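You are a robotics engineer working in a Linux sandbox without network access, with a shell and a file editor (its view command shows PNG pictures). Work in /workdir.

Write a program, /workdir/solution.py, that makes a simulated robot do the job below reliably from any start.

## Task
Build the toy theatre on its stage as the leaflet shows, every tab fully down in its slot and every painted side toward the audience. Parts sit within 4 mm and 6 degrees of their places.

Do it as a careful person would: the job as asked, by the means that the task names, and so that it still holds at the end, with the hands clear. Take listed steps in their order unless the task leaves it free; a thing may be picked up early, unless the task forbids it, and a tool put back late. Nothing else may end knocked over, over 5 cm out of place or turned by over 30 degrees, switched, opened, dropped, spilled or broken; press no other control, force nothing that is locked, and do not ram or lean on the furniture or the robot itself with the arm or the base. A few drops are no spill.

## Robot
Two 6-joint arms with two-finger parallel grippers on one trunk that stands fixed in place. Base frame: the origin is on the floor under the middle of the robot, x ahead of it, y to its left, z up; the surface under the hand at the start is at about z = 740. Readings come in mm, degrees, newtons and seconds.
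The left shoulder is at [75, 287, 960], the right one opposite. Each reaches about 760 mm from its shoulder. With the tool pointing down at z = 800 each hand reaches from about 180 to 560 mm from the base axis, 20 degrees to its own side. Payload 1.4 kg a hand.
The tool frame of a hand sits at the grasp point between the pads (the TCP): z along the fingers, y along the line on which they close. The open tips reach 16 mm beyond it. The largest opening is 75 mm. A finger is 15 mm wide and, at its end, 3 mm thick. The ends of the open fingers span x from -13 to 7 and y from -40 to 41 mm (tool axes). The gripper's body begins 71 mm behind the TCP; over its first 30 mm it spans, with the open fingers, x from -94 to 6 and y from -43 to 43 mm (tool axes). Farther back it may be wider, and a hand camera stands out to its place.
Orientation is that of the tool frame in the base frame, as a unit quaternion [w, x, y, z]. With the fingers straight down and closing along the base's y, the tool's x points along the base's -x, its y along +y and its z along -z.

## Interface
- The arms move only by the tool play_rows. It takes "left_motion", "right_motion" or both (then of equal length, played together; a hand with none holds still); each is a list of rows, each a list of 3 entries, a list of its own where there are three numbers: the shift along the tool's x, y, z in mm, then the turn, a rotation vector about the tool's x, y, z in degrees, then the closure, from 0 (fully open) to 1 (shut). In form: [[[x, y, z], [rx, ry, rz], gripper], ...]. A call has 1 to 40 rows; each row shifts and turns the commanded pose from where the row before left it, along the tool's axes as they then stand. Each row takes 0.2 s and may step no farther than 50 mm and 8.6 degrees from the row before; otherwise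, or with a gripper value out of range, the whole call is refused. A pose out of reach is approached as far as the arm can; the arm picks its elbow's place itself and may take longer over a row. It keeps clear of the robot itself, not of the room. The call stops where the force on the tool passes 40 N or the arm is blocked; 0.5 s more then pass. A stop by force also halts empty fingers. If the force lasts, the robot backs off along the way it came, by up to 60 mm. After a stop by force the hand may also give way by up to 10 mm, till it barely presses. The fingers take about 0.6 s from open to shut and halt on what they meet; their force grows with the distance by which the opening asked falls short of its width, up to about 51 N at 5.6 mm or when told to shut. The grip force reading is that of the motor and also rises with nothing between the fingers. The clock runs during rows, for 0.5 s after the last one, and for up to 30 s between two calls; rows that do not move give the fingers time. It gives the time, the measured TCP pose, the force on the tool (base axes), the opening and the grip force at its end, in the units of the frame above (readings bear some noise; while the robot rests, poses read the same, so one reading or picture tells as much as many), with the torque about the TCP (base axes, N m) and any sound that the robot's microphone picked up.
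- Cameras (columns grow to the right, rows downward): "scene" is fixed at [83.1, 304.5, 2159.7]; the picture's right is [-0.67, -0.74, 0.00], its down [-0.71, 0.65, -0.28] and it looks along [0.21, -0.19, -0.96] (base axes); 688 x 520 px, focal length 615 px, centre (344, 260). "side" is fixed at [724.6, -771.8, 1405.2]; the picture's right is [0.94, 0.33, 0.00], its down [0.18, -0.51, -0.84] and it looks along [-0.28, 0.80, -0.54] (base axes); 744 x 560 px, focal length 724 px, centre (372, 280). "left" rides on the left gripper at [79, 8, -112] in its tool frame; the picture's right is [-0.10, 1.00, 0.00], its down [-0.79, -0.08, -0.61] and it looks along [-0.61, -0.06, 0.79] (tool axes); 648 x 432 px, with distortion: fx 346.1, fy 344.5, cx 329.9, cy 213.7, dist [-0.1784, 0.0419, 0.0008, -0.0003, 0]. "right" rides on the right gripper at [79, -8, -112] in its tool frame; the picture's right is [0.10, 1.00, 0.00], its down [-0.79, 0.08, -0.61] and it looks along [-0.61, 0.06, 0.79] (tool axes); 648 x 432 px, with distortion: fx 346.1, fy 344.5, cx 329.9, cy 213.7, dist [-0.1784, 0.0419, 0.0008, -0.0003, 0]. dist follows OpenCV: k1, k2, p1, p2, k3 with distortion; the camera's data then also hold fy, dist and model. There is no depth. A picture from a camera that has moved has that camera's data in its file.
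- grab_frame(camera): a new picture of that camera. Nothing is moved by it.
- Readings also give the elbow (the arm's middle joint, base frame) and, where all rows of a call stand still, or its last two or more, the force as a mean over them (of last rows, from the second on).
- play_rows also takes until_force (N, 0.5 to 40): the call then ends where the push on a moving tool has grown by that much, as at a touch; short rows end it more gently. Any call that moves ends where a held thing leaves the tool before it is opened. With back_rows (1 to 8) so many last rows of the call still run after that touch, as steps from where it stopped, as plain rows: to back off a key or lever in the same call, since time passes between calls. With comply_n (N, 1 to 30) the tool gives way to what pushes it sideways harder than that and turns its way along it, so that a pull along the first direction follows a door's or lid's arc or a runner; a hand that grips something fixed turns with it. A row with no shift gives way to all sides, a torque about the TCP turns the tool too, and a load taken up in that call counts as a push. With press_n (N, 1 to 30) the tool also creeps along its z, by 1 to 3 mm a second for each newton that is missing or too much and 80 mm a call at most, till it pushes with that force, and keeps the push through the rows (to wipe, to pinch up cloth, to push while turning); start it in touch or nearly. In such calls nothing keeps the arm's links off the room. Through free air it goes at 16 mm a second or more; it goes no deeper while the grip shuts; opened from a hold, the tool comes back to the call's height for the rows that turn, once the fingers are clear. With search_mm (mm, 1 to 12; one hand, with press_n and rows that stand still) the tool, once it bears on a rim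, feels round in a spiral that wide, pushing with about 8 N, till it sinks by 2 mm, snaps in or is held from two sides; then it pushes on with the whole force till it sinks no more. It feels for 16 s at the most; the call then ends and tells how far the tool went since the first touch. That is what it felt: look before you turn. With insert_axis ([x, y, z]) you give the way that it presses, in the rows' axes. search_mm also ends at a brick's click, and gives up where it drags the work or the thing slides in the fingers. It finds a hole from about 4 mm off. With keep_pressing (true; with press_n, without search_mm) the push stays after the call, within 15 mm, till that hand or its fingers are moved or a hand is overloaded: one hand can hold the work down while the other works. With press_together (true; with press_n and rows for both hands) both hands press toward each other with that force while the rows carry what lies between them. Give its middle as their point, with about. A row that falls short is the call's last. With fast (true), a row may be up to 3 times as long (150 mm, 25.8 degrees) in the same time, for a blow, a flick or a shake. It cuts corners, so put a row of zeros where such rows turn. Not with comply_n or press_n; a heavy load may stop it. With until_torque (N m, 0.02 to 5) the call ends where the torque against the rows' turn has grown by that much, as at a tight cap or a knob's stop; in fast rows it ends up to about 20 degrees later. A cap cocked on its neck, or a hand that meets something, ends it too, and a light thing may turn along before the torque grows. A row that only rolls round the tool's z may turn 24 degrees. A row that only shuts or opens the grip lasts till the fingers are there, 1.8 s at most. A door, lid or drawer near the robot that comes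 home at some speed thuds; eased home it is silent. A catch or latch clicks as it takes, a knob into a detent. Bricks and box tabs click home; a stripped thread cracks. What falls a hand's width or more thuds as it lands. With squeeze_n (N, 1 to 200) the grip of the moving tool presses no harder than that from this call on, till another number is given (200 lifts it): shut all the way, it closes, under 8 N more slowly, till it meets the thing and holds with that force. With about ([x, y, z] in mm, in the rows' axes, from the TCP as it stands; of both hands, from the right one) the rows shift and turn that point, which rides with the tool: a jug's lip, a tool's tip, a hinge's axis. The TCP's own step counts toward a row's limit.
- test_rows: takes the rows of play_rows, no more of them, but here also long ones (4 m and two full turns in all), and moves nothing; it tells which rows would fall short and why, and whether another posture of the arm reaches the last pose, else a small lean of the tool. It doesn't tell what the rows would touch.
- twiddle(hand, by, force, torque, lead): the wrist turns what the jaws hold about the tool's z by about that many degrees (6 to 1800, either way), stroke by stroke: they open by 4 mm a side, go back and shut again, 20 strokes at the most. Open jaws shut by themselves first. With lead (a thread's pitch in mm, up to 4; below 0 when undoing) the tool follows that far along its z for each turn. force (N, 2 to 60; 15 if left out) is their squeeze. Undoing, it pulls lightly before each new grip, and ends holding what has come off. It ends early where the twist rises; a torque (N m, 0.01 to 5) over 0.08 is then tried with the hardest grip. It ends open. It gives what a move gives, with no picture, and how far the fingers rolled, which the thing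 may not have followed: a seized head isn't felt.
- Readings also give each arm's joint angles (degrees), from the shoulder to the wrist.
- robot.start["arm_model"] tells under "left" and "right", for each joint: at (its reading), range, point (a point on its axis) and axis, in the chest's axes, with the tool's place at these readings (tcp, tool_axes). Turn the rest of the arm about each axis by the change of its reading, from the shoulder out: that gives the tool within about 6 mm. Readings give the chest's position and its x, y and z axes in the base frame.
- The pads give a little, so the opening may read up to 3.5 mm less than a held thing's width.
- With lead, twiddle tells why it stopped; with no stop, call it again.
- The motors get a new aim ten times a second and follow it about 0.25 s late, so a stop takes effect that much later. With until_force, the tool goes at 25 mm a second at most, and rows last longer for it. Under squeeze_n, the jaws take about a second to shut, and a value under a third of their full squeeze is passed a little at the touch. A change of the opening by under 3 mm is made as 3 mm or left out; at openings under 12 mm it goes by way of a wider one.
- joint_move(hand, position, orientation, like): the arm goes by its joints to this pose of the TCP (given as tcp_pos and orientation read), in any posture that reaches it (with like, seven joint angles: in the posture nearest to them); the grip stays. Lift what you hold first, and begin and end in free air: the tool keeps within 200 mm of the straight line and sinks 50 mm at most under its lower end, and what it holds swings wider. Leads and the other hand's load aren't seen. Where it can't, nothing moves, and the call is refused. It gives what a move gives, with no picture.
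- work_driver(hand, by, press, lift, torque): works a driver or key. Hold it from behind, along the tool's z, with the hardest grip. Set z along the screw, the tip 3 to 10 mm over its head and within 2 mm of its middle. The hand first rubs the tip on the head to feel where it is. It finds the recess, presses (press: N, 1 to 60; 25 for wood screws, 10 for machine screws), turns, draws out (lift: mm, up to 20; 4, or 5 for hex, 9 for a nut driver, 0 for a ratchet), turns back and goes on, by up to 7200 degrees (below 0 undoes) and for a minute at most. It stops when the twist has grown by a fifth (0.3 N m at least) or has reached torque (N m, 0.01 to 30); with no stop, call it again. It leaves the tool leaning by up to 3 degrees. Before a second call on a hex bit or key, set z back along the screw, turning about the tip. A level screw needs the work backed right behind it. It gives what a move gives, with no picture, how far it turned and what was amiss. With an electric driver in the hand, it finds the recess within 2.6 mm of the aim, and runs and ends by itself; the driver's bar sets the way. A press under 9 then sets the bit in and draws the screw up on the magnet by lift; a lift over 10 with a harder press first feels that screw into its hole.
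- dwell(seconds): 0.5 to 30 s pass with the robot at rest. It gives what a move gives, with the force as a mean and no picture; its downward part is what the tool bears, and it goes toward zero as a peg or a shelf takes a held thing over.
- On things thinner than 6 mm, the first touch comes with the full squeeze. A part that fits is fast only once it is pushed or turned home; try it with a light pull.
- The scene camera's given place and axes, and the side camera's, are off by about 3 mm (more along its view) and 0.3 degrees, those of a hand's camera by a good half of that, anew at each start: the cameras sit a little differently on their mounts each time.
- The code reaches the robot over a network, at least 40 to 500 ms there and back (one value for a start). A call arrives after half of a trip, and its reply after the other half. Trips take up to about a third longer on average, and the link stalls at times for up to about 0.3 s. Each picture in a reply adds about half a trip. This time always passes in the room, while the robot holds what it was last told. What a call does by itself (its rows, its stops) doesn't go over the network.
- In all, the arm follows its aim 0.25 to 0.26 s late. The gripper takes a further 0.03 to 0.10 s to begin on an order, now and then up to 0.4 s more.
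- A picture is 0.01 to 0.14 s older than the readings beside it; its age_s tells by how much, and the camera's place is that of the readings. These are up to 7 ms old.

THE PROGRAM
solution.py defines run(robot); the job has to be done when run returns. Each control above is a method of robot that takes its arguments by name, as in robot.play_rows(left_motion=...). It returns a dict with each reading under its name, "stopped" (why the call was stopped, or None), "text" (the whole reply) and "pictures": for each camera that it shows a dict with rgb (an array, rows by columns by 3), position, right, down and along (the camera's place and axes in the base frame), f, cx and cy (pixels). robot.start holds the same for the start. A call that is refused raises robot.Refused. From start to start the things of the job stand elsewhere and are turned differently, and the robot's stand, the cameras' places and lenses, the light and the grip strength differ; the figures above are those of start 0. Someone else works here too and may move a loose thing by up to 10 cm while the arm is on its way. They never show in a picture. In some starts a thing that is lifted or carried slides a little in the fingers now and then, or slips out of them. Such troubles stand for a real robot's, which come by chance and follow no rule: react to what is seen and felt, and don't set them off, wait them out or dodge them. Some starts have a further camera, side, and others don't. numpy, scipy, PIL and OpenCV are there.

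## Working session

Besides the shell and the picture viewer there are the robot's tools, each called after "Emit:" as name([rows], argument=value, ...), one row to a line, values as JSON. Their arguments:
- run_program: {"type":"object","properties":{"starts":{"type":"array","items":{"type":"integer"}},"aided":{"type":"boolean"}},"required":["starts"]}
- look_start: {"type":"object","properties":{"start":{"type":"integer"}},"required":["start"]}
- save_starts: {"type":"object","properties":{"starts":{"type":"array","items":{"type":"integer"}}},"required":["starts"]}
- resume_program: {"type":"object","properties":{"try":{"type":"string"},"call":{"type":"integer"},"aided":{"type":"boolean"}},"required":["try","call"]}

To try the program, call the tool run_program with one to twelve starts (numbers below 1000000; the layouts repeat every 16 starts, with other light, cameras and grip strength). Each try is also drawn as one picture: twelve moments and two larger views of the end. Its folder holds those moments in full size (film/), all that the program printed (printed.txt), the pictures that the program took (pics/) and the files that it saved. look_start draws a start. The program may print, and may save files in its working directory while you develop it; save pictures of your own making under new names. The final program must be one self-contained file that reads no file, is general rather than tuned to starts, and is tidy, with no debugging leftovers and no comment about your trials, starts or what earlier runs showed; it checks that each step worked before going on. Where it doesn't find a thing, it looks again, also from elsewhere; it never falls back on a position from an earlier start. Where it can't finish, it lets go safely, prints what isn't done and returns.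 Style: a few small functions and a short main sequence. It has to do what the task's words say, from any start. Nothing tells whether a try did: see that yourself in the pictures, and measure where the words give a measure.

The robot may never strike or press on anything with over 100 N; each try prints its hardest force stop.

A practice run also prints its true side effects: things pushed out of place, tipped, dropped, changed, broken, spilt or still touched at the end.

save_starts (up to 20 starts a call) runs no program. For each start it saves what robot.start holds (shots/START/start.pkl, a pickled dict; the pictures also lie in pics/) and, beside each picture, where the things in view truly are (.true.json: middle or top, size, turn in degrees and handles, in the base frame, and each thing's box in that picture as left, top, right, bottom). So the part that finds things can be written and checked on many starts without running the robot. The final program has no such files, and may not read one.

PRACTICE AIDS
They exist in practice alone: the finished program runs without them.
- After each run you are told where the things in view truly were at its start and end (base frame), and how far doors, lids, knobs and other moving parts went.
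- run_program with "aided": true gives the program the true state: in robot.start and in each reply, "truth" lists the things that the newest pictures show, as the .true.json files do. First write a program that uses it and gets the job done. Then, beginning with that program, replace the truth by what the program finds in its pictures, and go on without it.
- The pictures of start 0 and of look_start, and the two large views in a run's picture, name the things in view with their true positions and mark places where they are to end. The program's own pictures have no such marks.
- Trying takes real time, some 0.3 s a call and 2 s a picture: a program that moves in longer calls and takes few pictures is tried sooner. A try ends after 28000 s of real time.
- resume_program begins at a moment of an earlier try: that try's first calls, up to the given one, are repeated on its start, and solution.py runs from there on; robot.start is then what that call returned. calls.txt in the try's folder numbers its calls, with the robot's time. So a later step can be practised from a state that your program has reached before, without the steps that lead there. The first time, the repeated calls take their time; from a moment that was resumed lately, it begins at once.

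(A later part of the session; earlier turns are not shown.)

```bash
cd /workdir/src; cat i_work.py
```

```text
# ---------------------------------------------------------------- taking and setting parts

IN_HAND, IN_SLOT, ON_PEGS = (1.5, 0.4, 1.5, 0.3, 1.5, 0.4), (1, 1, 1.5, 1, 1, 1), (0.7, 0.7, 1.5, 0.7, 0.02, 0.4)
HAND_SEARCHES = [pose_grid((9, 0, 9, 0, 10, 0), (1, 1, 1, 1, 1, 1)), pose_grid((21, 0, 21, 0, 30, 0), (1.5, 1, 1.5, 1, 1, 1))]
SLOT_SEARCHES = [pose_grid((1, 1, 0, 0, 4, 0), (0.5, 1, 1, 1, 0.25, 1)), raised(pose_grid((0, 3, 6, 20, 3, 0), (1, 1, 1, 1, 0.5, 1)), 6)]
PEG_SEARCHES = [raised(pose_grid((2, 2, 6, 3, 0, 0), (1, 1, 1, 0.5, 1, 1)), 5)]
NUDGES = [(0, 0), (0, 0), (1.2, 0), (-1.2, 0), (0, 1.2), (0, -1.2), (2.2, 0), (-2.2, 0)]


def approach(cell, part, stance):
    """Puts the open fingers on both sides of a part, after a look from just off it."""
    arm = stance.arm
    for _ in range(3):
        believed = part.pose
        cell.travel(arm, believed @ stance.exit, stance.opening)
        cell.locate(cell.view(arm), part.base)
        if norm(((part.pose - believed) @ stance.grip)[:3, 3]) < 9:
            arm.glide(raised(part.pose @ stance.grip, 12))
            return arm.settle(part.pose @ stance.grip)
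    raise Trouble("the hand does not come to lie over it")


def leave(stance):
    """Opens the fingers and slides them off a part."""
    stance.arm.relax()
    stance.arm.grip(stance.opening)
    stance.arm.glide(stance.arm.pose @ inv(stance.grip) @ stance.exit, 6)


def grasp(cell, part, stances):
    arm, pinch = stances[0].arm, stances[1].grip @ PINCH
    approach(cell, part, stances[0])
    arm.grip(0)
    if not gripped(arm, part):
        leave(stances[0])
        raise Trouble("the fingers have missed it")
    x, _, z, _, turn, _ = twist(inv(arm.pose @ PINCH) @ part.pose @ pinch)
    part.put(arm, PINCH @ pose((x, 0, z), (0, turn, 0)) @ inv(pinch), pinch)
    arm.stance = stances[1]


def pick(cell, part, stances):
    """Takes a part up, or over from the other hand."""
    arm, giver = stances[0].arm, part.parent
    grasp(cell, part, stances)
    if isinstance(giver, Arm):
        leave(giver.stance)
        cell.withdraw(giver)
    else:
        arm.glide(raised(arm.pose, TAB + 12), 4)
    check_hold(arm, part)


def gripped(arm, part):
    return 0.4 * part.thickness < arm.opening < part.thickness + 2


def check_hold(arm, part):
    if not gripped(arm, part):
        raise Trouble("it has left the fingers")


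def measure(views, part):
    """Finds how a part sits in its slot, or the beam on its pegs."""
    find(views, part, *((ON_PEGS, PEG_SEARCHES) if part.name == "beam" else (IN_SLOT, SLOT_SEARCHES)), 12)
    part.unseen = False


def looks(cell, part):
    """Measures a standing part with each hand's camera in turn, from a new post, and gives the views."""
    for arm in cell.arms.values():
        with contextlib.suppress(Trouble):
            cell.withdraw(arm)
            post_watcher(cell, arm, part, part.base)
            view = cell.view(arm)
            if cell.anchor(view, part.base):
                measure([view], part)
                yield view


def look_again(cell, part):
    if not any(looks(cell, part)):
        raise Trouble(f"the {part.name} is not seen in its slot")


def both_views(cell, arm, holder):
    """A picture from each hand; the first places the holder's board, and the board places the second."""
    own, other = cell.view(arm), cell.view(cell.arms[-arm.side])
    views = [view for view, place in ((own, cell.locate), (other, cell.anchor)) if place(view, holder.base)]
    if holder.parent:
        measure(views, holder)
    return views


def watch(cell, arm, part, holder):
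    """Measures a held part, which can only have slid in the plane of the pads, and the holder under it."""
    check_hold(arm, part)
    views = both_views(cell, arm, holder)
    x, _, z, _, turn, _ = twist(inv(PINCH) @ part.place @ part.pivot)
    part.place = PINCH @ pose((x, 0, z), (0, turn, 0)) @ inv(part.pivot)
    find(views, part, IN_HAND, HAND_SEARCHES, 12, 0.9)
    slide = twist(inv(part.pivot) @ arm.stance.grip @ part.place @ part.pivot)
    if max(norm(slide[:3]) / 2, abs(slide[4])) > 7 and not fits(cell, part, holder.pose @ part.seat[1]):
        raise Trouble("it has slid too far in the fingers")


def tab_error(part, seat):
    """How far the ends of the part's tab lie beside where they belong, and how high the part is above its seat."""
    ends = np.array([(0, part.tab[1] / 2, -TAB), (0, -part.tab[1] / 2, -TAB)])
    off = apply(inv(seat) @ part.pose, ends) - ends
    return np.abs(off[:, :2]).max(), off[:, 2].max()


def insert(cell, arm, part, holder, slot):
    """Lines a held part up over its slot and lowers it; where it stays on the rim, tries again a little aside."""
    def seat():
        return holder.pose @ slot @ pose((*nudge, 0))

    def tool(height):
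        return raised(seat(), part.depth + height) @ inv(part.place)

    nudge = 0, 0
    cell.travel(arm, tool(22))
    post_watcher(cell, cell.arms[-arm.side], part, holder.base)
    arm.settle(tool(12))
    watch(cell, arm, part, holder)
    for nudge in NUDGES:
        for allowed in (0.8, 0.9, 1.0, 1.2):
            for _ in range(5):
                arm.settle(tool(4))
                if tab_error(part, seat())[0] < allowed - 0.1:
                    break
            watch(cell, arm, part, holder)
            miss, height = tab_error(part, seat())
            if miss < allowed:
                break
        arm.sink(height - part.depth + 8)
        for radius in (1.5, 2.5):
            if tab_error(part, seat())[1] > part.depth - 5.5:
                arm.rub(radius)
        if tab_error(part, seat())[1] < part.depth - 2.5:
            arm.sink(part.depth - 3)
        height = tab_error(part, seat())[1]
        if height < 3.2:
            return
        arm.glide(raised(arm.pose, part.depth + 10 - height), 4)
    raise Trouble("it does not go into its place")


def release(cell, arm, part, holder, slot):
    """Lets go of a part and measures how it sits; a bad finding is left to a second look."""
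    part.put(holder, slot)
    part.unseen = True
    leave(arm.stance)
    with contextlib.suppress(Trouble):
        measure(both_views(cell, arm, holder), part)
    if not sits(part, holder, slot):
        part.place, part.unseen = slot, True


def sits(part, holder, slot):
    off = np.abs(twist(inv(slot) @ part.place))
    return part.parent is holder and not part.unseen and off[:3].max() < 3 and off[3:].max() < 4.5


def seated(kit, part):
    return sits(part, *kit.goal(part))


def first_fit(cell, part, seats):
    return next((seat for seat in seats if fits(cell, part, seat[0].pose @ seat[1])), part.seat)


def cocked(part):
    """Whether a card's tab is in the right slot, though not fully down."""
    return part.tab[0] == CARD and part.parent is part.goal[0] and norm((part.place - part.goal[1])[:3, 3]) < 7


def press_home(cell, part):
    """Turns a cocked card upright and presses it down."""
    holder, slot = part.seat = part.goal
    stances = best_grip(cell, part, part.pose, holder.pose @ slot)[1]
    if stances is None:
        raise Trouble("no grip reaches it")
    grasp(cell, part, stances)
    arm = part.parent
    post_watcher(cell, cell.arms[-arm.side], part, holder.base)
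    arm.glide(levelled(part.pose, part.pose[2, 3]) @ inv(part.place), 2)
    arm.glide(raised(arm.pose, -tab_error(part, holder.pose @ slot)[1] - 4), 2)


def carry(cell, part):
    """Brings a part into its goal, or into a free slot on the way there."""
    if isinstance(part.parent, Arm) and part.seat:
        part.seat = first_fit(cell, part, [cell.kit.goal(part), *free_slots(cell.kit, part)])
    else:
        cost, part.seat, stances = next_move(cell, part)
        if cost == np.inf:
            raise Trouble("no grip reaches both its place and its goal")
        pick(cell, part, stances)
    insert(cell, part.parent, part, *part.seat)


def set_part(cell, part):
    """Works on a part till it is seen to sit in its goal."""
    for _ in range(5):
        if part.unseen:
            look_again(cell, part)
        if seated(cell.kit, part):
            return
        if cocked(part):
            press_home(cell, part)
        else:
            carry(cell, part)
        release(cell, part.parent, part, *part.seat)
    raise Trouble("it does not sit fully down")
```

```bash
cd /workdir/src; cat j_move.py k_main.py
```

```text
# ---------------------------------------------------------------- the beam

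def lay_down(cell, arm, part, spot):
    cell.travel(arm, raised(spot, 25) @ inv(part.place))
    arm.settle(raised(spot, 6) @ inv(part.place))
    arm.sink(12)
    check_hold(arm, part)
    cell.kit.lay_beam(spot)
    leave(arm.stance)


def resting_places(cell, beam):
    """Free places for the beam across the middle of a rack."""
    spots = [cell.kit.lying(rack.place @ pose((0, 12 * side, 0), (0, 0, turn)))
             for side, rack in cell.kit.racks.items() for turn in (0, 180)]
    return [spot for spot in spots if cell.gap(dots(beam, raised(spot, 20)), beam) > 10]


def park_beam(cell, beam):
    """Lays the beam on a rack, rather not with its pattern turned away."""
    least, best = np.inf, None
    for spot in resting_places(cell, beam):
        cost, stances = best_grip(cell, beam, beam.pose, spot)
        if cost - 10 * spot[0, 0] < least:
            least, best = cost - 10 * spot[0, 0], (stances, spot)
    if best is None:
        raise Trouble("the beam cannot be laid on a rack")
    pick(cell, beam, best[0])
    lay_down(cell, beam.parent, beam, best[1])


@contextlib.contextmanager
def imagined(things):
    """Lets these things be moved in thought only."""
    before = [(each, dict(vars(each))) for each in things]
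    try:
        yield
    finally:
        for each, values in before:
            vars(each).update(values)


def taking_over(cell, part, T, stance):
    """What it would cost the other hand to take a part to its goal from the hand that holds it at this pose."""
    arm, (holder, slot) = stance.arm, cell.kit.goal(part)
    with imagined([arm, part]):
        arm.pose, arm.q, arm.opening = T @ stance.grip, arm.need(T @ stance.grip), part.thickness
        part.put(arm, inv(stance.grip))
        return best_grip(cell, part, part.pose, holder.pose @ slot)[0]


def offer_beam(cell, beam):
    """Takes up the beam that isn't upright, off its middle, and holds it out with its top toward the other hand."""
    least, best = np.inf, None
    for side, tilt, turn, x, y in itertools.product((1, -1), (45, 80), (90, -90), (340, 400), (75, -75)):
        meeting = pose((x, 0, 1030)) @ turn_x(-side * tilt) @ turn_z(turn) @ pose(turn=twist(beam.pose)[3:]) @ inv(beam.middle)
        if meeting[2, 2] > -0.3 and side * meeting[1, 2] < -0.5:
            holds = [hold @ pose((0, y, 0)) for hold in beam.holds[::3]]
            cost, stances = best_grip(cell, beam, beam.pose, meeting, holds, [cell.arms[side]])
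            cost += taking_over(cell, beam, meeting, stances[1]) if stances else 0
            if cost < least:
                least, best = cost, (stances, meeting)
    if best is None:
        raise Trouble("the beam cannot be passed from hand to hand")
    pick(cell, beam, best[0])
    cell.travel(beam.parent, best[1] @ inv(beam.place))


def faces_away(cell, beam):
    """Whether the beam on the columns is seen from the front, and shows no swags there."""
    seen = False
    for view in looks(cell, beam):
        if swags(view, beam.pose) > 0.4:
            return False
        seen = True
    return seen


def set_beam(cell, beam):
    if beam.parent is None:
        overview(cell)
        inspect_beam(cell)
        beam.seat = None
        if beam.place[2, 2] < 0.5:
            offer_beam(cell, beam)
        elif next_move(cell, beam)[0] == np.inf:
            park_beam(cell, beam)
    set_part(cell, beam)
    if faces_away(cell, beam):
        beam.place = beam.place @ turn_z(180)
        raise Trouble("its pattern faces away")


# ---------------------------------------------------------------- bringing far boards within reach

NEAR = {"stage": 432, "left rack": 398, "right rack": 420}   # x of a board's middle at which all its slots are in reach
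EASY, FARTHEST = 26, 120   # the cost of a move that needs no pull; the longest pull that leaves a board on the mat
LEEWAY = 36   # the stage may stay this much nearer; pushing it back shakes what stands on it


def reach_cost(cell, needed, places):
    """What the hardest of these parts would cost in its turn, were some boards a little farther than these x."""
    worst = 0
    with imagined(cell.kit.things):
        for thing, x in places.items():
            thing.place = pose((min(x - thing.place[0, 3], 0) + 6, 0, 0)) @ thing.place
        for part in map(cell.kit.parts.get, CARDS):
            worst = max(worst, next_move(cell, part)[0] if part in needed else 0)
            part.put(*part.goal)
    return max(worst, EASY)


def wanted_x(cell, thing, needed):
    """The x to which a board has to come for the needed parts to be in easy reach."""
    stage, now, near = cell.kit.stage, thing.place[0, 3], NEAR[thing.name]
    if reach_cost(cell, needed, {thing: now}) == EASY:
        return now
    start = cell.pulled.get(thing, thing.place)[0, 3]
    options = [start - LEEWAY] * (thing is stage) + [near, near - 15, near - 30]
    return min((min(max(x, start - FARTHEST), now) for x in options),
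               key=lambda x: reach_cost(cell, needed, {stage: NEAR["stage"], thing: x}))


def pull_near(cell, handle, *needed):
    """Where needed parts are out of reach, pulls a board nearer, with a finger behind a part that stands in it."""
    thing, beam = handle.parent, cell.kit.beam
    holds = [pose((0, aside - handle.place[1, 3], 16)) for aside in (0, 12, -12)]
    free_hands(cell)
    x = wanted_x(cell, thing, needed)
    for _ in range(4):
        distance = thing.place[0, 3] - x
        if distance < 8:
            return
        cell.pulled.setdefault(thing, thing.place)
        pulled, points = pose((-distance, 0, 0)), dots(beam, beam.place)
        swept = min(thing.distance(points + (ahead, 0, 0, 0)) for ahead in np.linspace(0, distance, 12))
        if swept < 6 and points[:, 2].min() < MAT_TOP + 8:
            park_beam(cell, beam)
        options = (best_grip(cell, handle, handle.pose, pulled @ handle.pose, each)[1] for each in (holds[:1], holds[1:]))
        stances = next(filter(None, options), None)
        if stances is None:
            break
        arm = stances[0].arm
        cell.withdraw(cell.arms[-arm.side])
        approach(cell, handle, stances[0])
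        arm.shove(handle.pose @ stances[0].grip, -distance - (stances[0].opening - CARD) / 2)
        thing.place = pulled @ thing.place
        leave(stances[1])
        overview(cell)
    raise Trouble(f"the {thing.name} does not come within reach")


def push_back(cell, thing):
    """Pushes a pulled board back toward where it stood, with shut fingertips on its front, beside its middle to steer it."""
    def tool():
        aside = 4 * twist(inv(cell.pulled[thing]) @ thing.place)[5]
        front = thing.place @ pose((thing.low[0] - 12, np.clip(aside, -40, 40), -7))
        return front @ turn_y(-pitch) @ turn_z(roll) @ DOWN @ pose((1, 0, -16))

    def has_room(T):
        q = arm.solve(T, 8)
        return q is not None and cell.gap(arm_spheres(q, arm.side, 0), None) > 4

    arm, short = cell.arms[1 if thing.place[1, 3] > 0 else -1], (LEEWAY - 8) * (thing is cell.kit.stage)
    for _ in range(5):
        distance = min(cell.pulled[thing][0, 3] - thing.place[0, 3] - short, 50)
        if distance < 13:
            return
        for pitch, roll in itertools.product((20, 10, 30, 0, 40), (90, -90)):
            if has_room(tool()) and has_room(raised(tool(), 30)) and arm.solve(pose((distance + 12, 0, 0)) @ tool()) is not None:
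                break
        else:
            break
        cell.withdraw(cell.arms[-arm.side])
        cell.travel(arm, raised(tool(), 30), 0)
        cell.locate(cell.view(arm), thing)
        arm.settle(tool())
        arm.shove(tool(), distance + 9)
        thing.place = pose((distance, 0, 0)) @ thing.place
        arm.glide(pose((-10, 0, 30)) @ arm.pose)
        cell.locate(cell.view(arm), thing)
    raise Trouble(f"the {thing.name} is not back in its place")


# ---------------------------------------------------------------- looking the work over

def front_view(cell, arm):
    """A picture of the whole stage, from in front and from the arm's own side."""
    def worth(view):
        return np.mean([min(1, len(view.edges(part)) / 60) for part in standing(cell.kit)]) * 0.8

    cell.withdraw(arm)
    target = apply(cell.kit.stage.pose, (0, 0, 45))
    take_post(cell, arm, viewpoints(cell, arm, target, (250, 300, 360), (0, 20, 40), (35, 50), (0, 35, -35)), worth)
    view = cell.view(arm)
    return view if cell.anchor(view, cell.kit.stage) else None


def standing(kit):
    return [part for part in kit.parts.values() if part.parent is kit.stage]


def jolted(views, part):
    """Whether the views show a part riding high or cocked in its slot."""
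    before = part.place
    with contextlib.suppress(Trouble):
        measure(views, part)
    _, _, height, tilt, _, _ = twist(inv(part.goal[1]) @ part.place)
    part.place = before
    return height > 6 or abs(tilt) > 4.5


def review(cell):
    """Sets again whatever has been jolted out of its seat on the stage, while it can still be reached."""
    views = [view for view in (front_view(cell, arm) for arm in cell.arms.values()) if view]
    for part in standing(cell.kit):
        part.unseen = jolted(views, part)
        attempt(cell, set_part, part)


def overhang(part):
    """How far the top of a card lies behind its place."""
    return apply(inv(part.goal[1]) @ part.place, (0, 0, part.high[2]))[0]


def stand_up(cell, part, stance):
    """Takes a card between fingers that stop short of gripping it, and shifts them till it is seen to be upright."""
    arm, watcher = stance.arm, cell.arms[-stance.arm.side]
    approach(cell, part, stance)
    arm.grip(part.thickness + 1.5)
    T = part.pose @ stance.grip
    try:
        post_watcher(cell, watcher, part, part.base)
        for _ in range(8):
            view = cell.view(watcher)
            cell.anchor(view, part.base)
            measure([view], part)
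            if abs(overhang(part)) < 1.3:
                return
            T[0, 3] = arm.pose[0, 3] - overhang(part)
            arm.settle(T)
    finally:
        leave(stance)


def straighten(cell, part):
    """A tall card that leans as far as its slot allows is stood upright."""
    for _ in range(6):
        look_again(cell, part)
        if abs(overhang(part)) < 3:
            return
        part.put(*part.goal)
        stances = best_grip(cell, part, part.pose, part.pose)[1]
        if stances:
            stand_up(cell, part, stances[0])
    print(f"The {part.name} may lean in its slot.")


# ---------------------------------------------------------------- the job

STEPS = [(pull_near, "crest", "left curtain", "right curtain"), (pull_near, "wave", "backdrop"), (set_part, "bridge"),
         (set_part, "gondola"), (set_part, "wave"), (pull_near, "wave", "backdrop"), (set_part, "harlequin"),
         (set_part, "lady"), (set_part, "clown"), (set_part, "doctor"), (set_part, "pink house"),
         (set_part, "orange house"), (set_part, "backdrop"), (set_part, "left curtain"), (set_part, "right curtain"),
         (set_part, "left column"), (set_part, "right column"), (review,), (set_beam, "beam"), (set_part, "crest")]


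def put_away(cell, arm, part):
    """Sets a held part into a free slot, or the beam on a rack."""
    if part is cell.kit.beam:
        for spot in resting_places(cell, part):
            if fits(cell, part, spot):
                return lay_down(cell, arm, part, spot)
    else:
        part.seat = first_fit(cell, part, free_slots(cell.kit, part))
        insert(cell, arm, part, *part.seat)
        release(cell, arm, part, *part.seat)


def free_hands(cell):
    """Puts away what the hands hold; failing that, lets go of it just over whatever is below."""
    for arm in cell.arms.values():
        if cell.held(arm):
            with contextlib.suppress(Trouble):
                put_away(cell, arm, cell.held(arm))
        part = cell.held(arm)
        if part:
            way = (arm.solve(raised(arm.pose, -depth)) for depth in range(0, 300, 4))
            arm.follow(list(itertools.takewhile(lambda q: q is not None and cell.clearance(arm, q, arm.opening) > 2, way)))
            part.put(None, part.pose)
            arm.grip(part.thickness + 12)


def note_loss(kit, part):
    """A part that has left the fingers is sought in the nearest slot, the beam also wherever it may lie."""
    def distance(seat):
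        return norm((seat[0].pose @ seat[1] - part.pose)[:3, 3])

    seat = min([kit.goal(part), *free_slots(kit, part)], key=distance)
    if part is kit.beam and distance(seat) > 30:
        kit.lay_beam(kit.lying(kit.stage.place @ pose((-150, 0, 0))))
    else:
        part.put(*seat)
        part.unseen = True


def recover(cell):
    """Feels what the hands still hold, takes the free ones away and finds the kit again."""
    for arm in cell.arms.values():
        part = cell.held(arm)
        if part:
            arm.grip(0)
            if not gripped(arm, part):
                note_loss(cell.kit, part)
    with contextlib.suppress(Trouble):
        overview(cell)


def attempt(cell, step, *things):
    """Does a step, in four tries at the most; tells whether it worked."""
    for again in range(4):
        try:
            if again:
                recover(cell)
            step(cell, *things)
            return True
        except (Trouble, cell.robot.Refused) as trouble:
            print(f"{step.__name__} {things[0].name if things else ''}: {trouble}")
    return False


def build(cell):
    for step, *names in STEPS:
        if not attempt(cell, step, *map(cell.kit.parts.get, names)) and step not in (pull_near, review):
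            return False
    return True


def run(robot):
    cell = Cell(robot)
    built = attempt(cell, survey) and build(cell)
    attempt(cell, free_hands)
    for thing in sorted(cell.pulled, key=cell.kit.boards.index):
        attempt(cell, push_back, thing)
    if built:
        attempt(cell, straighten, cell.kit.parts["backdrop"])
    attempt(cell, overview)
    undone = [name for name, part in cell.kit.parts.items() if not seated(cell.kit, part)]
    print("Not in place: " + ", ".join(undone) if undone else "The theatre is built.")
```

```bash
cd /workdir/src; cat e_arm.py f_cell.py h_plan.py
```

```text
# ---------------------------------------------------------------- moving an arm

FRICTION = np.array([0.25, 0.7, 0.55, 0.35, 0.35, 0.45])   # by how much each joint trails its command


class Arm:
    """One arm. Its joint angles and poses are the true ones as far as known: readings plus offsets."""

    def __init__(self, robot, name, side):
        self.robot, self.name, self.side = robot, name, side
        self.limits = np.array(robot.start["arm_model"][name]["range"], float)[JOINTS]
        self.offsets, self.trim, self.way, self.eye = np.zeros(6), np.zeros(6), np.zeros(6), None
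        self.read(robot.start)
        self.command, self.asked, self.aim, self.landings, self.stance = self.reading, self.opening, None, 0, None
        self.eye = inv(self.reading) @ camera_pose(robot.start["pictures"][name])

    def read(self, reply):
        """Takes the joint angles from a reply, refined by the tool's position, which is given more finely."""
        q = np.array(reply[self.name + "_joint angles"])[JOINTS]
        at = links(q, self.side)[-1][:3, 3]
        J = np.array([links(q + 0.1 * step, self.side)[-1][:3, 3] - at for step in np.eye(6)]).T / 0.1
        self.motors = q + np.linalg.pinv(J, 0.02) @ (reply[self.name + "_tcp_pos"] - at)
        self.opening = reply[self.name + "_grip_width"]
        self.adjust(self.offsets, self.eye)

    def adjust(self, offsets, eye):
        self.offsets, self.eye = offsets, eye
        self.q = self.motors + offsets
        self.pose, self.reading = links(self.q, self.side)[-1], links(self.motors, self.side)[-1]

    def spheres(self):
        return arm_spheres(self.q, self.side, self.opening)

    def solve(self, T, spare=2.0):
        """Joint angles for a tool pose, or None if it isn't within reach with so much to spare."""
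        q, slack = joints(T, self.side)
        room = np.minimum(q - self.offsets - self.limits[:, 0], self.limits[:, 1] - q + self.offsets).min()
        return q if slack > spare and room > 2 + spare / 3 and slack < 390 else None

    def need(self, T):
        q = self.solve(T, 0.5)
        if q is None:
            raise Trouble("a place is out of reach")
        return q

    def play(self, commands, **options):
        """Commands these joint angles, one to a row; returns why the arm stopped early, if it did."""
        rows, T = [], self.command
        for q in commands:
            goal = links(np.clip(q - self.offsets, self.limits[:, 0] + 0.5, self.limits[:, 1] - 0.5), self.side)[-1]
            move = twist(inv(T) @ goal)
            count = int(max(norm(move[:3]) / 48, norm(move[3:]) / 8.3)) + 1
            for left in range(count, 0, -1):
                step = twist(inv(T) @ goal) / left
                rows.append([step[:3].tolist(), step[3:].tolist(), float(np.clip(1 - self.asked / OPENING, 0, 1))])
                T = T @ pose(step[:3], step[3:])
        for first in range(0, len(rows), 40):
            reply = self.robot.play_rows(**{self.name + "_motion": rows[first:first + 40]}, **options)
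            self.read(reply)
            reason = reply["stopped"] or next((key for key in reply if "out of reach" in key), None)
            if reason:
                self.command = self.reading
                if "other arm" in str(reply.get(reason)):
                    raise Trouble("the other arm is in the way")
                return reason
        self.command = T

    def follow(self, path, **options):
        """Runs along joint angles, commanding each joint ahead by its friction."""
        commands, previous = [], self.q
        for q in path:
            self.way = np.clip(self.way + (q - previous) / 0.15, -1, 1)
            commands.append(q + self.way * FRICTION)
            previous = q
        return self.play(commands, **options)

    def catch_up(self):
        """The robot's command slowly drifts from the one kept here; the joints' lag after a free move tells how."""
        lag = twist(inv(self.command) @ links(self.motors + self.way * FRICTION, self.side)[-1])
        self.command = self.command @ pose(lag[:3] / 4, lag[3:] / 12)

    def relax(self):
        """Stops pressing, so that the hand does not jump when it lets go."""
        self.way = np.zeros(6)
        self.play([self.q] * 2)

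    def line(self, start, end, step):
        """Joint angles along a straight line between tool poses."""
        move = twist(inv(start) @ end)
        count = int(max(norm(move[:3]), 4 * norm(move[3:])) / step) + 1
        return [self.need(start @ pose(move[:3] * i / count, move[3:] * i / count)) for i in range(1, count + 1)]

    def glide(self, T, step=8):
        return self.follow(self.line(self.pose, T, step))

    def settle(self, T):
        """Comes down on a pose with every joint sliding, so that friction leaves an error that can be learnt."""
        q, above = self.need(T), self.need(raised(T, 10))
        again = self.aim is not None and norm(self.aim[0][:3, 3] - T[:3, 3]) < 25
        self.landings = self.landings + 1 if again else 0
        self.trim = self.trim if again else self.trim / 2
        self.way = self.aim[1] if again else np.where(np.abs(q - above) > 0.05, np.sign(q - above), 1)
        lead = FRICTION + self.trim
        self.play([above + self.way * (self.trim - FRICTION - 0.5)] * 3 + [
            above + (q - above) * t + self.way * (lead - max(0, 0.5 - 0.8 * t)) for t in (0.25, 0.5, 0.75, 1)])
        self.trim = np.clip(self.trim - self.way * (self.q - q) / min(1.2 + self.landings, 3.5), -3.5, 3.5)
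        self.aim = T, self.way, np.where(np.abs(q - above) > 0.3, FRICTION + self.trim, lead)

    def sink(self, depth):
        """Goes on down from where the arm last settled."""
        T, way, lead = self.aim
        self.aim = raised(T, -depth), way, lead
        return self.play([q + way * lead for q in self.line(T, self.aim[0], 3.5)])

    def rub(self, radius):
        """Goes round in a small circle, pressing down lightly."""
        centre = raised(self.aim[0], max(0, self.pose[2, 3] - self.aim[0][2, 3] - 5))
        circle = [pose((radius * np.cos(a), radius * np.sin(a), 0)) @ centre for a in np.arange(11) * np.pi / 4]
        self.follow([self.need(T) for T in circle + [centre]])

    def shove(self, T, distance):
        """Goes along x from a pose against a steady load, leading each joint by as much as it has lagged."""
        lead = np.zeros(6)
        for x in [*np.linspace(0, distance, int(abs(distance) / 4) + 2), distance, distance]:
            q = self.need(pose((x, 0, 0)) @ T)
            if self.play([q + lead]):
                break
            lead = np.clip(lead + 0.7 * (q - self.q), -9, 9)
        self.glide(pose((-6 * np.sign(distance), 0, 0)) @ self.pose, 3)

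    def grip(self, opening):
        self.asked = opening
        row = [[0, 0, 0], [0, 0, 0], float(np.clip(1 - opening / OPENING, 0, 1))]
        self.read(self.robot.play_rows(**{self.name + "_motion": [row] * 3}))


# ---------------------------------------------------------------- both arms among the things

BOARD_SPREAD, FLAT_SPREAD = (5, 5, 5, 1, 1, 1.5), (8, 8, 0.5, 0.1, 0.1, 3)
BOARD_SEARCHES = [pose_grid((6, 6, 5, 0, 0, 0), (1, 1, 1, 1, 1, 1)), pose_grid((16, 16, 4, 0, 0, 3), (2, 2, 4, 1, 1, 1)),
                  pose_grid((50, 50, 0, 0, 0, 8), (2, 2, 1, 1, 1, 2))]
MOVED_SEARCHES = BOARD_SEARCHES + [pose_grid((112, 112, 0, 0, 0, 24), (3.5, 3.5, 1, 1, 1, 2))]
OFFER_SEARCHES = BOARD_SEARCHES[:2] + [pose_grid((6, 6, 6, 0, 25, 0), (1.5, 1.5, 1.5, 1, 1, 1))]
LEVERS = (8, 8, 7, 4, 3, 2)   # mm by which a degree of each joint may move the hand
DIRECTIONS = unit(np.array([way for way in itertools.product((-1, 0, 1), repeat=3) if any(way)]))


def stretch(start, end):
    return np.linspace(start, end, int(np.abs(end - start) @ LEVERS / 22) + 2)[1:]


def eye_pose(position, target, roll):
    """A hand camera's pose that shows the target in the part of the picture that the fingers leave free."""
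    along = unit(np.subtract(target, position))
    right = unit(np.cross((0, 0, 1), along))
    T = pose(position)
    T[:3, :3] = np.c_[right, np.cross(along, right), along]
    return T @ turn_z(roll) @ turn_x(-17)


class Cell:
    """The robot and the kit: looking, and getting about without touching anything."""

    def __init__(self, robot):
        self.robot, self.kit, self.scene_error, self.random = robot, Kit(), pose(), np.random.default_rng(0)
        self.arms = {1: Arm(robot, "left", 1), -1: Arm(robot, "right", -1)}
        self.pulled = {}   # where each board stood before it was pulled

    def view(self, arm=None):
        name = arm.name if arm else "scene"
        picture = self.robot.grab_frame(camera=name)["pictures"][name]
        spheres = np.vstack([each.spheres() for each in self.arms.values()])
        camera = arm.pose @ arm.eye if arm else self.scene_error @ camera_pose(picture)
        return View(picture, camera, self.kit.things + STAND, spheres)

    def locate(self, view, thing, spread=BOARD_SPREAD, searches=BOARD_SEARCHES):
        """Finds a board, or the beam, anew near where it was, if the view can show enough of it."""
        if view.edges(thing)[:, 10].sum() > 50:
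            thing.place = thing.place if thing.parent else levelled(thing.place, thing.first[2, 3])
            return find([view], thing, spread, OFFER_SEARCHES if thing.parent else searches, 30, 0.85)

    def anchor(self, view, thing):
        """Corrects the view's own pose by a board, if it can show enough of that."""
        known, fit = thing.place, self.locate(view, thing)
        view.pose, view.spheres = known @ inv(thing.place) @ view.pose, moved(known @ inv(thing.place), view.spheres)
        thing.place = known
        return fit

    def held(self, arm):
        return next((thing for thing in self.kit.things if thing.parent is arm), None)

    def bulk(self, arm, q, opening, load=True):
        """The arm in this posture, with what it holds, as spheres."""
        spheres, part = arm_spheres(q, arm.side, opening), self.held(arm)
        return np.vstack([spheres, dots(part, links(q, arm.side)[-1] @ part.place)]) if part and load else spheres

    def gap(self, spheres, without):
        return min(thing.distance(spheres) for thing in self.kit.things + self.kit.room if thing is not without)

    def apart(self, arm, spheres):
        """How far these spheres of one arm are from the other arm."""
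        other = self.arms[-arm.side]
        return between(*[each[(each[:, 3] > 0) | (np.arange(len(each)) % 4 == 0)]
                         for each in (spheres, self.bulk(other, other.q, other.opening))])

    def clearance(self, arm, q, opening, load=True):
        spheres = self.bulk(arm, q, opening, load)
        return min(40, self.gap(spheres, self.held(arm)), self.apart(arm, spheres) - 15, fold_room(q, arm.side))

    def lift(self, arm, T, opening):
        """Joint angles along the free way straight up from a tool pose."""
        way = []
        for height in range(0, 181, 15):
            q = arm.solve(raised(T, height), 0.5)
            if q is None or height and self.clearance(arm, q, opening, load=False) < 1:
                break
            way.append(q)
        return way

    def escape(self, arm, opening):
        """Joint angles along which a hemmed-in arm gains room step by step, without coming too near a thing."""
        def gap(q):
            return self.gap(self.bulk(arm, q, opening), self.held(arm))

        way, least = [arm.q], min(gap(arm.q), 5)
        for _ in range(12):
            T = links(way[-1], arm.side)[-1]
            steps = [q for q in (arm.solve(pose(7 * each) @ T) for each in DIRECTIONS) if q is not None and gap(q) >= least]
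            way.append(max(way[-1:] + steps, key=lambda q: self.clearance(arm, q, opening)))
        return way

    def waypoints(self, arm, start, end):
        """Some postures above the work, near both ends of a move and between them."""
        poses = [pose(self.random.uniform((-200, -150, 0), (30, 150, 230))) @ links(start + share * (end - start), arm.side)[-1]
                 @ pose(turn=self.random.normal(0, 10, 3)) for share in self.random.choice((0, 0.3, 0.7, 1), 150)]
        return [q for q in map(arm.solve, poses + [home(arm.side)]) if q is not None]

    def route(self, arm, T, opening):
        """A way to a tool pose: straight up or else out of a narrow place, across by the joints, and down; or None."""
        up, down = self.lift(arm, arm.pose, opening) or [arm.q], self.lift(arm, T, opening) or [arm.need(T)]
        return self.connect(arm, up, down, opening) or self.connect(arm, self.escape(arm, opening), down, opening)

    def connect(self, arm, up, down, opening):
        """A short and roomy way that begins along one run of postures and ends back along another; or None."""
        def toll(q, wanted):
            room = self.clearance(arm, q, opening)
            return np.inf if room < 4 else max(0, wanted - room) ** 2

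        nodes = np.array(up + self.waypoints(arm, up[0], down[0]) + down[::-1])
        rails = [(i, i + 1) for i in [*range(len(up) - 1), *range(len(nodes) - len(down), len(nodes) - 1)]]
        tolls, unchecked = np.array([toll(q, 26) for q in nodes]), {leg: () for leg in rails}
        lengths = cdist(nodes * LEVERS, nodes * LEVERS) + 60 + tolls + tolls[:, None]
        for leg in rails:
            lengths[leg] = 15
        for wanted in np.linspace(26, 4, 1500):
            before, corners = dijkstra(lengths, indices=0, return_predecessors=True)[1], [len(nodes) - 1]
            while corners[0] > 0:
                corners.insert(0, before[corners[0]])
            if corners[0] < 0:
                return None
            legs = list(zip(corners, corners[1:]))
            found = ((leg, toll(q, wanted)) for leg in legs
                     for q in unchecked.setdefault(leg, iter(self.random.permutation(stretch(*nodes[list(leg)])))))
            leg, extra = next((each for each in found if each[1]), (None, 0))
            if leg is None:
                return [q for i, j in legs for q in ([nodes[j]] if (i, j) in rails else [nodes[i], *stretch(nodes[i], nodes[j]), nodes[j]])]
            lengths[leg] += extra

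    def travel(self, arm, T, opening=None):
        """Takes an arm to a tool pose; an idle other arm makes room where it has to."""
        other = self.arms[-arm.side]
        arm.asked = arm.asked if opening is None else opening
        width = max(arm.asked, arm.opening)
        if not self.held(other) and self.apart(arm, self.bulk(arm, arm.need(T), width)) < 70:
            self.withdraw(other)
        path = self.route(arm, T, width)
        if path is None and not self.held(other) and self.withdraw(other):
            path = self.route(arm, T, width)
        self.go(arm, path)

    def go(self, arm, path):
        stop = arm.follow(path + path[-1:]) if path else "there is no free way"
        if stop:
            raise Trouble(stop)
        arm.catch_up()

    def withdraw(self, arm):
        """Takes an arm home; tells whether it had to move."""
        away = norm(arm.pose[:3, 3] - home(arm.side)[:3, 3]) > 40
        if away:
            self.go(arm, self.route(arm, home(arm.side), arm.opening))
        return away


def home(side):
    return pose((270, 400 * side, 1020), (0, -10, 0)) @ DOWN


# ---------------------------------------------------------------- choosing grips and viewpoints

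PINCH = pose((-1, 0, 5))   # the middle of the pads, in the tool's frame


def outlook(cell, arm, T):
    """How many edge samples of the nearest board the hand's own camera has in its picture."""
    thing = min(cell.kit.boards, key=lambda thing: norm(thing.pose[:3, 3] - T[:3, 3]))
    x, y, z = apply(inv(T @ arm.eye) @ thing.pose, thing.samples[thing.samples[:, 2] > -0.1, :3]).T
    return ((np.abs(x) < z) & (y > -0.62 * z) & (y < 0.2 * z)).sum()


def exits(part, G):
    """Tool poses in the part's frame, nearest first, to which the open hand can slide off it from this grip."""
    fingers, found = hand_spheres(0), []
    for angle in (0, 30, -30, 60, -60):
        way = apply(turn_y(angle), (0, 0, -1))
        away = (G @ pose(way * distance) for distance in range(20, 151, 10))
        found += itertools.islice((E for E in away if part.distance(moved(part.pose @ E, fingers)) > 13), 1)
    return sorted(found, key=lambda E: norm((E - G)[:3, 3]) - 0.5 * (part.pose @ E)[2, 3])


class Stance:
    """How well (cost) a hand fits at a part in some place, how wide it may open there, and where it comes and goes."""

    def __init__(self, cell, arm, part, place, G):
        def room(q):
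            spheres = arm_spheres(q, arm.side, self.opening)
            return min(cell.gap(spheres, part), between(spheres, part.parent.spheres()) - 8 if offered else np.inf)

        self.arm, self.grip, self.cost, T = arm, G, np.inf, place @ G
        offered = isinstance(part.parent, Arm) and np.allclose(place, part.pose)
        postures = [arm.solve(T, 8), arm.solve(raised(T, 15), 5), arm.solve(raised(T, 36), 1)]
        if any(q is None or fold_room(q, arm.side) < 10 for q in postures):
            return
        for extra in (26, 18, 12, 7):
            self.opening = part.thickness + extra
            gap = min(map(room, postures))
            if gap > 1.5 + extra / 10:
                break
        else:
            return
        for self.exit in exits(part, G):
            way = [arm.solve(place @ E, 3) for E in (self.exit, (self.exit + G) / 2)]
            if all(q is not None and room(q) > min(gap, 5) for q in way):
                slack, seen = joints(raised(T, 20), arm.side)[1], outlook(cell, arm, raised(T, 20))
                self.cost = 40 / extra + 8 / min(gap, 8) + 100 / slack + 300 / (seen + 20) + norm((self.exit - G)[:3, 3]) / 50
                return


def grips(part, holds):
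    """Tool poses in the part's frame that take it by its faces at these holds, each with a cost."""
    found = []
    for hold, facing, tilt in itertools.product(holds, (90, -90), range(-80, 81, 10)):
        G = hold @ turn_x(tilt) @ turn_z(facing) @ DOWN @ inv(PINCH)
        if part.distance(moved(part.pose @ G, HAND_BODY)) > 8:
            found.append((G, (tilt / 35) ** 2 + abs(hold[1, 3]) / 25))
    return sorted(found, key=lambda grip: grip[1])


def lean(part):
    """How a hand leans, in the part's frame, to get past the robot's shelf; the closing fingers then tip the part."""
    pinch = pose((part.pose @ part.middle)[:3, 3] + (0, 0, 5))
    angle = 0 if part.parent else np.clip(0.65 * (232 - pinch[0, 3]), 0, 25)
    return inv(part.pose) @ raised(pinch, angle / 3.3) @ turn_y(angle) @ inv(pinch) @ part.pose


def best_grip(cell, part, start, end, holds=None, arms=None):
    """The least cost at which one hand takes a part from one pose to another, and its stances at both."""
    least, best, tip = np.inf, None, lean(part) if np.allclose(start, part.pose) else pose()
    arms = arms or [arm for arm in cell.arms.values() if arm is not part.parent]
    for (G, cost), arm in itertools.product(grips(part, holds or part.holds), arms):
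        if cost < least - 9 and all(arm.solve(T @ G, 8) is not None for T in (start @ tip, end)):
            stances = Stance(cell, arm, part, start, tip @ G), Stance(cell, arm, part, end, G)
            cost += sum(stance.cost for stance in stances) - arm.side * (end @ G)[1, 0]
            if cost < least:
                least, best = cost, stances
    return least, best


def free_slots(kit, part):
    for holder in kit.boards:
        for slot, thickness, length in holder.slots:
            taken = any(thing.parent is holder and norm(thing.place[:2, 3] - slot[:2, 3]) < 10 for thing in kit.things)
            if thickness == part.tab[0] and length >= part.tab[1] and not taken:
                yield holder, slot


def fits(cell, part, place):
    """Whether the hand that holds a part, just as it holds it, has room to set it down at this pose."""
    stance = Stance(cell, part.parent, part, place, inv(part.place))
    if stance.cost < np.inf:
        part.parent.stance = stance
    return stance.cost < np.inf


def next_move(cell, part):
    """Cost, seat and stances for taking a part to its goal, or to a free slot from which another grip can go on."""
    seat = cell.kit.goal(part)
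    goal = seat[0].pose @ seat[1]
    cost, stances = best_grip(cell, part, part.pose, goal)
    best = cost, seat, stances
    for holder, slot in free_slots(cell.kit, part) if cost > 21 else ():
        cost, stances = best_grip(cell, part, part.pose, holder.pose @ slot)
        if cost < best[0] - 9:
            cost += best_grip(cell, part, holder.pose @ slot, goal)[0] + 8 * (holder is not cell.kit.stage)
            best = min(best, (cost, (holder, slot), stances), key=lambda move: move[0])
    return best


def viewpoints(cell, arm, target, distances, azimuths, elevations, rolls):
    """Free tool poses from which an arm's camera looks at a point; azimuths go from the front to the arm's side."""
    for distance, azimuth, elevation in itertools.product(distances, azimuths, elevations):
        turn = turn_z(cell.random.normal(-azimuth * arm.side, 4)) @ turn_y(cell.random.normal(elevation, 2))
        way = apply(turn, (-distance, 0, 0))
        for roll in rolls:
            T = eye_pose(target + way, target, roll * arm.side) @ inv(arm.eye)
            q = arm.solve(T, 10)
            if q is not None and cell.clearance(arm, q, arm.opening) > 25 and cell.apart(arm, cell.bulk(arm, q, arm.opening)) > 70:
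                yield T
                break


def take_post(cell, arm, posts, worth):
    """Takes a hand to the one of these poses whose view is worth most, unless its present view will do; tells the worth."""
    def rating(q):
        view.pose = links(q, arm.side)[-1] @ arm.eye
        view.spheres = np.vstack([arm_spheres(q, arm.side, arm.opening), cell.arms[-arm.side].spheres()])
        return worth(view)

    view = View(cell.robot.start["pictures"][arm.name], pose(), cell.kit.things + STAND, None)
    if rating(arm.q) < 0.8:
        ranked = sorted(posts, key=lambda T: np.abs(arm.need(T) - arm.q).sum() / 3000 - rating(arm.need(T)))
        path = next(filter(None, (cell.route(arm, T, arm.opening) for T in ranked[:6])), None)
        if path:
            cell.go(arm, path)
    return rating(arm.q)


def post_watcher(cell, watcher, part, base):
    """Takes the idle hand to where its camera sees the held part and the board under it."""
    def worth(view):
        own, ground = view.edges(part), view.edges(base)
        upright, low = np.abs(own[:, 5]) > 0.5, own[:, 2] < part.low[2] + 45
        way = apply(inv(part.pose), view.pose[:3, 3])
        seen = min((upright & low).sum() * part.spacing / 48, (~upright).sum() * part.spacing / 60, ground[:, 10].sum() / 120, 1)
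        return seen * min(1, 270 / norm(way)) * min(1, 1.4 * abs(unit(way)[0]))

    target = apply(part.pose, (0, 0, 5 + part.high[2] / 4))
    take_post(cell, watcher, viewpoints(cell, watcher, target, (210, 270, 340, 420), (-40, -15, 10, 30, 50, 65, 85),
                                        (15, 30, 45), (0, 35, -35)), worth)
```

```bash
cd /workdir; cat runs/037_start128/printed.txt | tail -30; grep -n "backdrop" runs/037_start128/log.txt | head -60 | cut -c1-220; cat dbgtail.py | head -120
```

```text
!TROUBLE the fingers have missed it t608 c208 p46 r650 ['attempt', 'pull_near', 'park_beam', 'pick', 'grasp']
!TROUBLE a place is out of reach t1064 c372 p83 r1177 ['set_part', 'carry', 'insert', 'settle', 'need']
!TROUBLE a place is out of reach t1381 c473 p111 r1570 ['set_part', 'carry', 'insert', 'settle', 'need']
!TROUBLE a place is out of reach t1395 c477 p112 r1599 ['set_part', 'carry', 'insert', 'travel', 'need']
!TROUBLE the left rack is not seen where it should be t1545 c573 p124 r1758 ['attempt', 'push_back', 'locate', 'find', 'find']
!find failed v124 left rack
Not in place: beam, backdrop, left curtain, right curtain, crest, left column, right column
done t1603 c600 p128 r1803
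340:== backdrop t1318 c458 p108 r1499
341:   pick backdrop t1318 c458 p108 r1501 left cost 6.4 pinch(-15,126) z=(0.00,-0.34,-0.94) open 29
348:     fit v111 backdrop n225 0.95 mv[  0.4  -2.9 -11.2  -0.   -0.3   0. ]
350:set_part backdrop: a place is out of reach
356:== backdrop t1395 c477 p112 r1599
359:set_part backdrop: a place is out of reach
365:== backdrop t1398 c479 p113 r1608
368:set_part backdrop: a place is out of reach
374:== backdrop t1402 c481 p114 r1618
377:set_part backdrop: a place is out of reach
413:Not in place: beam, backdrop, left curtain, right curtain, crest, left column, right column

# ================= DEBUG
import pickle, time, traceback, base64, sys
np.set_printoptions(precision=1,suppress=True,linewidth=200)
_print=print; LOG=[]
def print(*a,**k):
    with open('log.txt','a') as f: _print(*a,file=f)
    t=' '.join(map(str,a))
    if t.lstrip().startswith(('!','done','Traceback','Not ','The theatre')): LOG.append(t.strip()[-400:] if t.startswith('Trace') else t.strip()[:130])
class Counter:
    def __init__(s,r,n0=0): s._r=r; s.n=n0; s.start=r.start; s.Refused=r.Refused; s.t=0; s.pics=0; s.last=None
    def __getattr__(s,k):
        f=getattr(s._r,k)
        def g(**kw):
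            r=f(**kw); s.n+=1; s.t=r.get('time',s.t); s.pics+=k=='grab_frame'; s.last=r
            if r.get('stopped'): print('   !stopped c%d'%s.n,k,r['stopped'][:120])
            for key in r:
                if 'out of reach' in key or 'sound' in key or 'heard' in key: print('   ! c%d'%s.n,key[:80],str(r[key])[:80])
            return r
        return g
def _overlay(view,bodies,scale=1.0,gain=1.3):
    im=cv2.resize(np.clip(view.image*gain,0,255).astype('u1'),None,fx=scale,fy=scale,interpolation=cv2.INTER_CUBIC)[...,::-1].copy()
    for b in bodies:
        s=view.edges(b)
        if not len(s): continue
        T=inv(view.pose)@b.pose; m,n,ok=view.measure(T,s,2); p=view.project(apply(T,s[:,:3])); e=np.abs(((p-m)*n).sum(1))
        for (u,v),o,ee in zip(p,ok,e):
            cv2.circle(im,(int(((u+.5)*scale-.5)*16),int(((v+.5)*scale-.5)*16)),10,(0,255,0) if o and ee<.8 else (0,0,255) if o else (255,0,255),-1,cv2.LINE_AA,4)
    return im
T0=time.time(); D={'cell':None,'k':0,'pic':0}
ARMKEYS=('offsets','trim','way','eye','command','asked','motors','opening','aim','landings')
def state(cell):
    kit=cell.kit; idx=lambda p: None if p is None else ('arm',p.side) if isinstance(p,Arm) else ('thing',kit.things.index(p))
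    return dict(call=cell.robot.n,things=[(idx(t.parent),t.place,t.first,t.pivot) for t in kit.things],scene_error=cell.scene_error,pulled={kit.things.index(t):p for t,p in cell.pulled.items()},
        arms={s:{k:getattr(a,k) for k in ARMKEYS} for s,a in cell.arms.items()})
def restore(cell,st):
    kit=cell.kit; kit.lay_out(st['things'][0][2]); cell.scene_error=st['scene_error']; cell.pulled={kit.things[i]:p for i,p in st.get('pulled',{}).items()}
    for t,(par,place,first,pivot) in zip(kit.things,st['things']):
        t.put(None if par is None else cell.arms[par[1]] if par[0]=='arm' else kit.things[par[1]],place,pivot); t.first=first
    for s,a in cell.arms.items():
        for k,v in st['arms'][s].items(): setattr(a,k,v)
        a.adjust(a.offsets,a.eye)
def save(tag):
    cell=D['cell']; pickle.dump(state(cell),open('st_%03d_%s.pkl'%(cell.robot.n,tag.replace(' ','_')),'wb'))
def wrap(name,after=None,before=None,cls=None):
    if not cls and name not in globals(): return
    f=getattr(cls,name) if cls else globals()[name]
    def g(*a,**k):
        if before: before(*a)
        r=f(*a,**k)
        if after: after(r,*a)
        return r
    g.__name__=name
    setattr(cls,name,g) if cls else globals().__setitem__(name,g)
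    for i,s in enumerate(STEPS):
        if s[0] is f: STEPS[i]=(g,*s[1:])
_view=Cell.view
def view_(self,arm=None):
    D['cell']=self; v=_view(self,arm); D['pic']+=1; v.n=D['pic']
    pickle.dump((state(self),arm.name if arm else 'scene',v.pose),open('view_%03d.pkl'%v.n,'wb')); return v
Cell.view=view_
_find=find
def find(views,body,*a):
    p0=body.place; board=body in D['cell'].kit.boards
    try:
        fit=_find(views,body,*a)
        if board: print('       loc v%d %s n%d %.2f at%s'%(views[-1].n,body.name,fit.count,fit.share,twist(inv(body.first)@body.place)))
        else: print('     fit v%d %s n%d %.2f mv%s'%(views[-1].n,body.name[:8],fit.count,fit.share,twist(inv(p0)@body.place)))
        return fit
    except Trouble:
        print('   !find failed v%d'%views[-1].n,body.name); raise
def stamp(): r=D['cell'].robot; return 't%.0f c%d p%d r%.0f'%(r.t,r.n,r.pics,time.time()-T0)
def gname(G): return 'pinch(%.0f,%.0f) z=(%.2f,%.2f,%.2f)'%(*apply(G,(-1,0,5))[1:],*G[:3,2])
wrap('set_part',before=lambda cell,part: seated(cell.kit,part) or (save(part.name),print('== %s %s'%(part.name,stamp()))))
wrap('review',before=lambda cell: (save('review'),print('== review',stamp())))
wrap('straighten',before=lambda cell,p: (save('straighten'),print('== straighten',stamp())),after=lambda r,cell,p: print('   straightened',twist(inv(p.goal[1])@p.place)))
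wrap('take_post',after=lambda r,*a: print('       post %.2f'%r))
wrap('pull_near',before=lambda cell,part,*a: (save('pull '+part.name),print('== pull %s %s'%(part.parent.name,stamp()))))
wrap('push_back',before=lambda cell,b: (save('push '+b.name),print('== push %s %s'%(b.name,stamp()))))
wrap('press_home',before=lambda cell,part: print('   !press',part.name,stamp()))
wrap('pick',before=lambda cell,part,st: print('   pick %s %s %s cost %.1f %s open %d'%(part.name,stamp(),st[0].arm.name,st[0].cost,gname(st[0].grip),st[0].opening)))
wrap('set_beam',before=lambda cell,part: save('setbeam'))
wrap('insert',before=lambda cell,arm,part,holder,slot: print('   insert',stamp(),holder.name,slot[:3,3]))
wrap('tab_error',after=lambda r,part,seat: print('       tab %.2f h %.1f'%r,twist(inv(seat)@part.pose@pose((0,0,-TAB)))))
wrap('look_again',before=lambda cell,part: print('   %slook again'%('!'*int(part.unseen)),part.name,stamp()))
wrap('release',after=lambda r,cell,arm,part,holder,slot: print('   released',part.name,seated(cell.kit,part),twist(inv(slot)@part.place)))
wrap('grip',cls=Arm,after=lambda r,a,o: print('       grip',o,a.opening))
wrap("rub",cls=Arm,after=lambda r,a,o: print("       rub",o))
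wrap('shove',cls=Arm,after=lambda r,a,T,d: print('       shove %.0f'%d,stamp(),(a.pose-T)[:3,3]))
wrap('sighting',after=lambda r,cell,arm,thing: r is None and print('   no sighting',arm.name,thing.name,D['pic']))
wrap('calibrate',after=lambda r,cell: (save('cal'),print('cal',stamp(),twist(cell.kit.stage.place),[a.offsets for a in cell.arms.values()])))
wrap('inspect_beam',after=lambda r,cell: print('beam',stamp(),twist(inv(cell.kit.stage.first)@cell.kit.beam.place)))
wrap('spot_beam',after=lambda r,kit,view: print('       spot',twist(inv(kit.stage.first)@kit.beam.place)))
_init=Trouble.__init__
def init_(self,*a): _init(self,*a); print('   !TROUBLE',*a,D['cell'] and stamp(),[f.name for f in traceback.extract_stack()[:-1] if len(f.name)>1][-5:])
Trouble.__init__=init_
_run=run
def run(robot):
    try: main(robot); print('done',stamp()); save('end')
    except Exception: print(traceback.format_exc())
    _print('\n'.join(LOG[:4]+LOG[4:][-4:]))
def main(robot): _run(Counter(robot))
```

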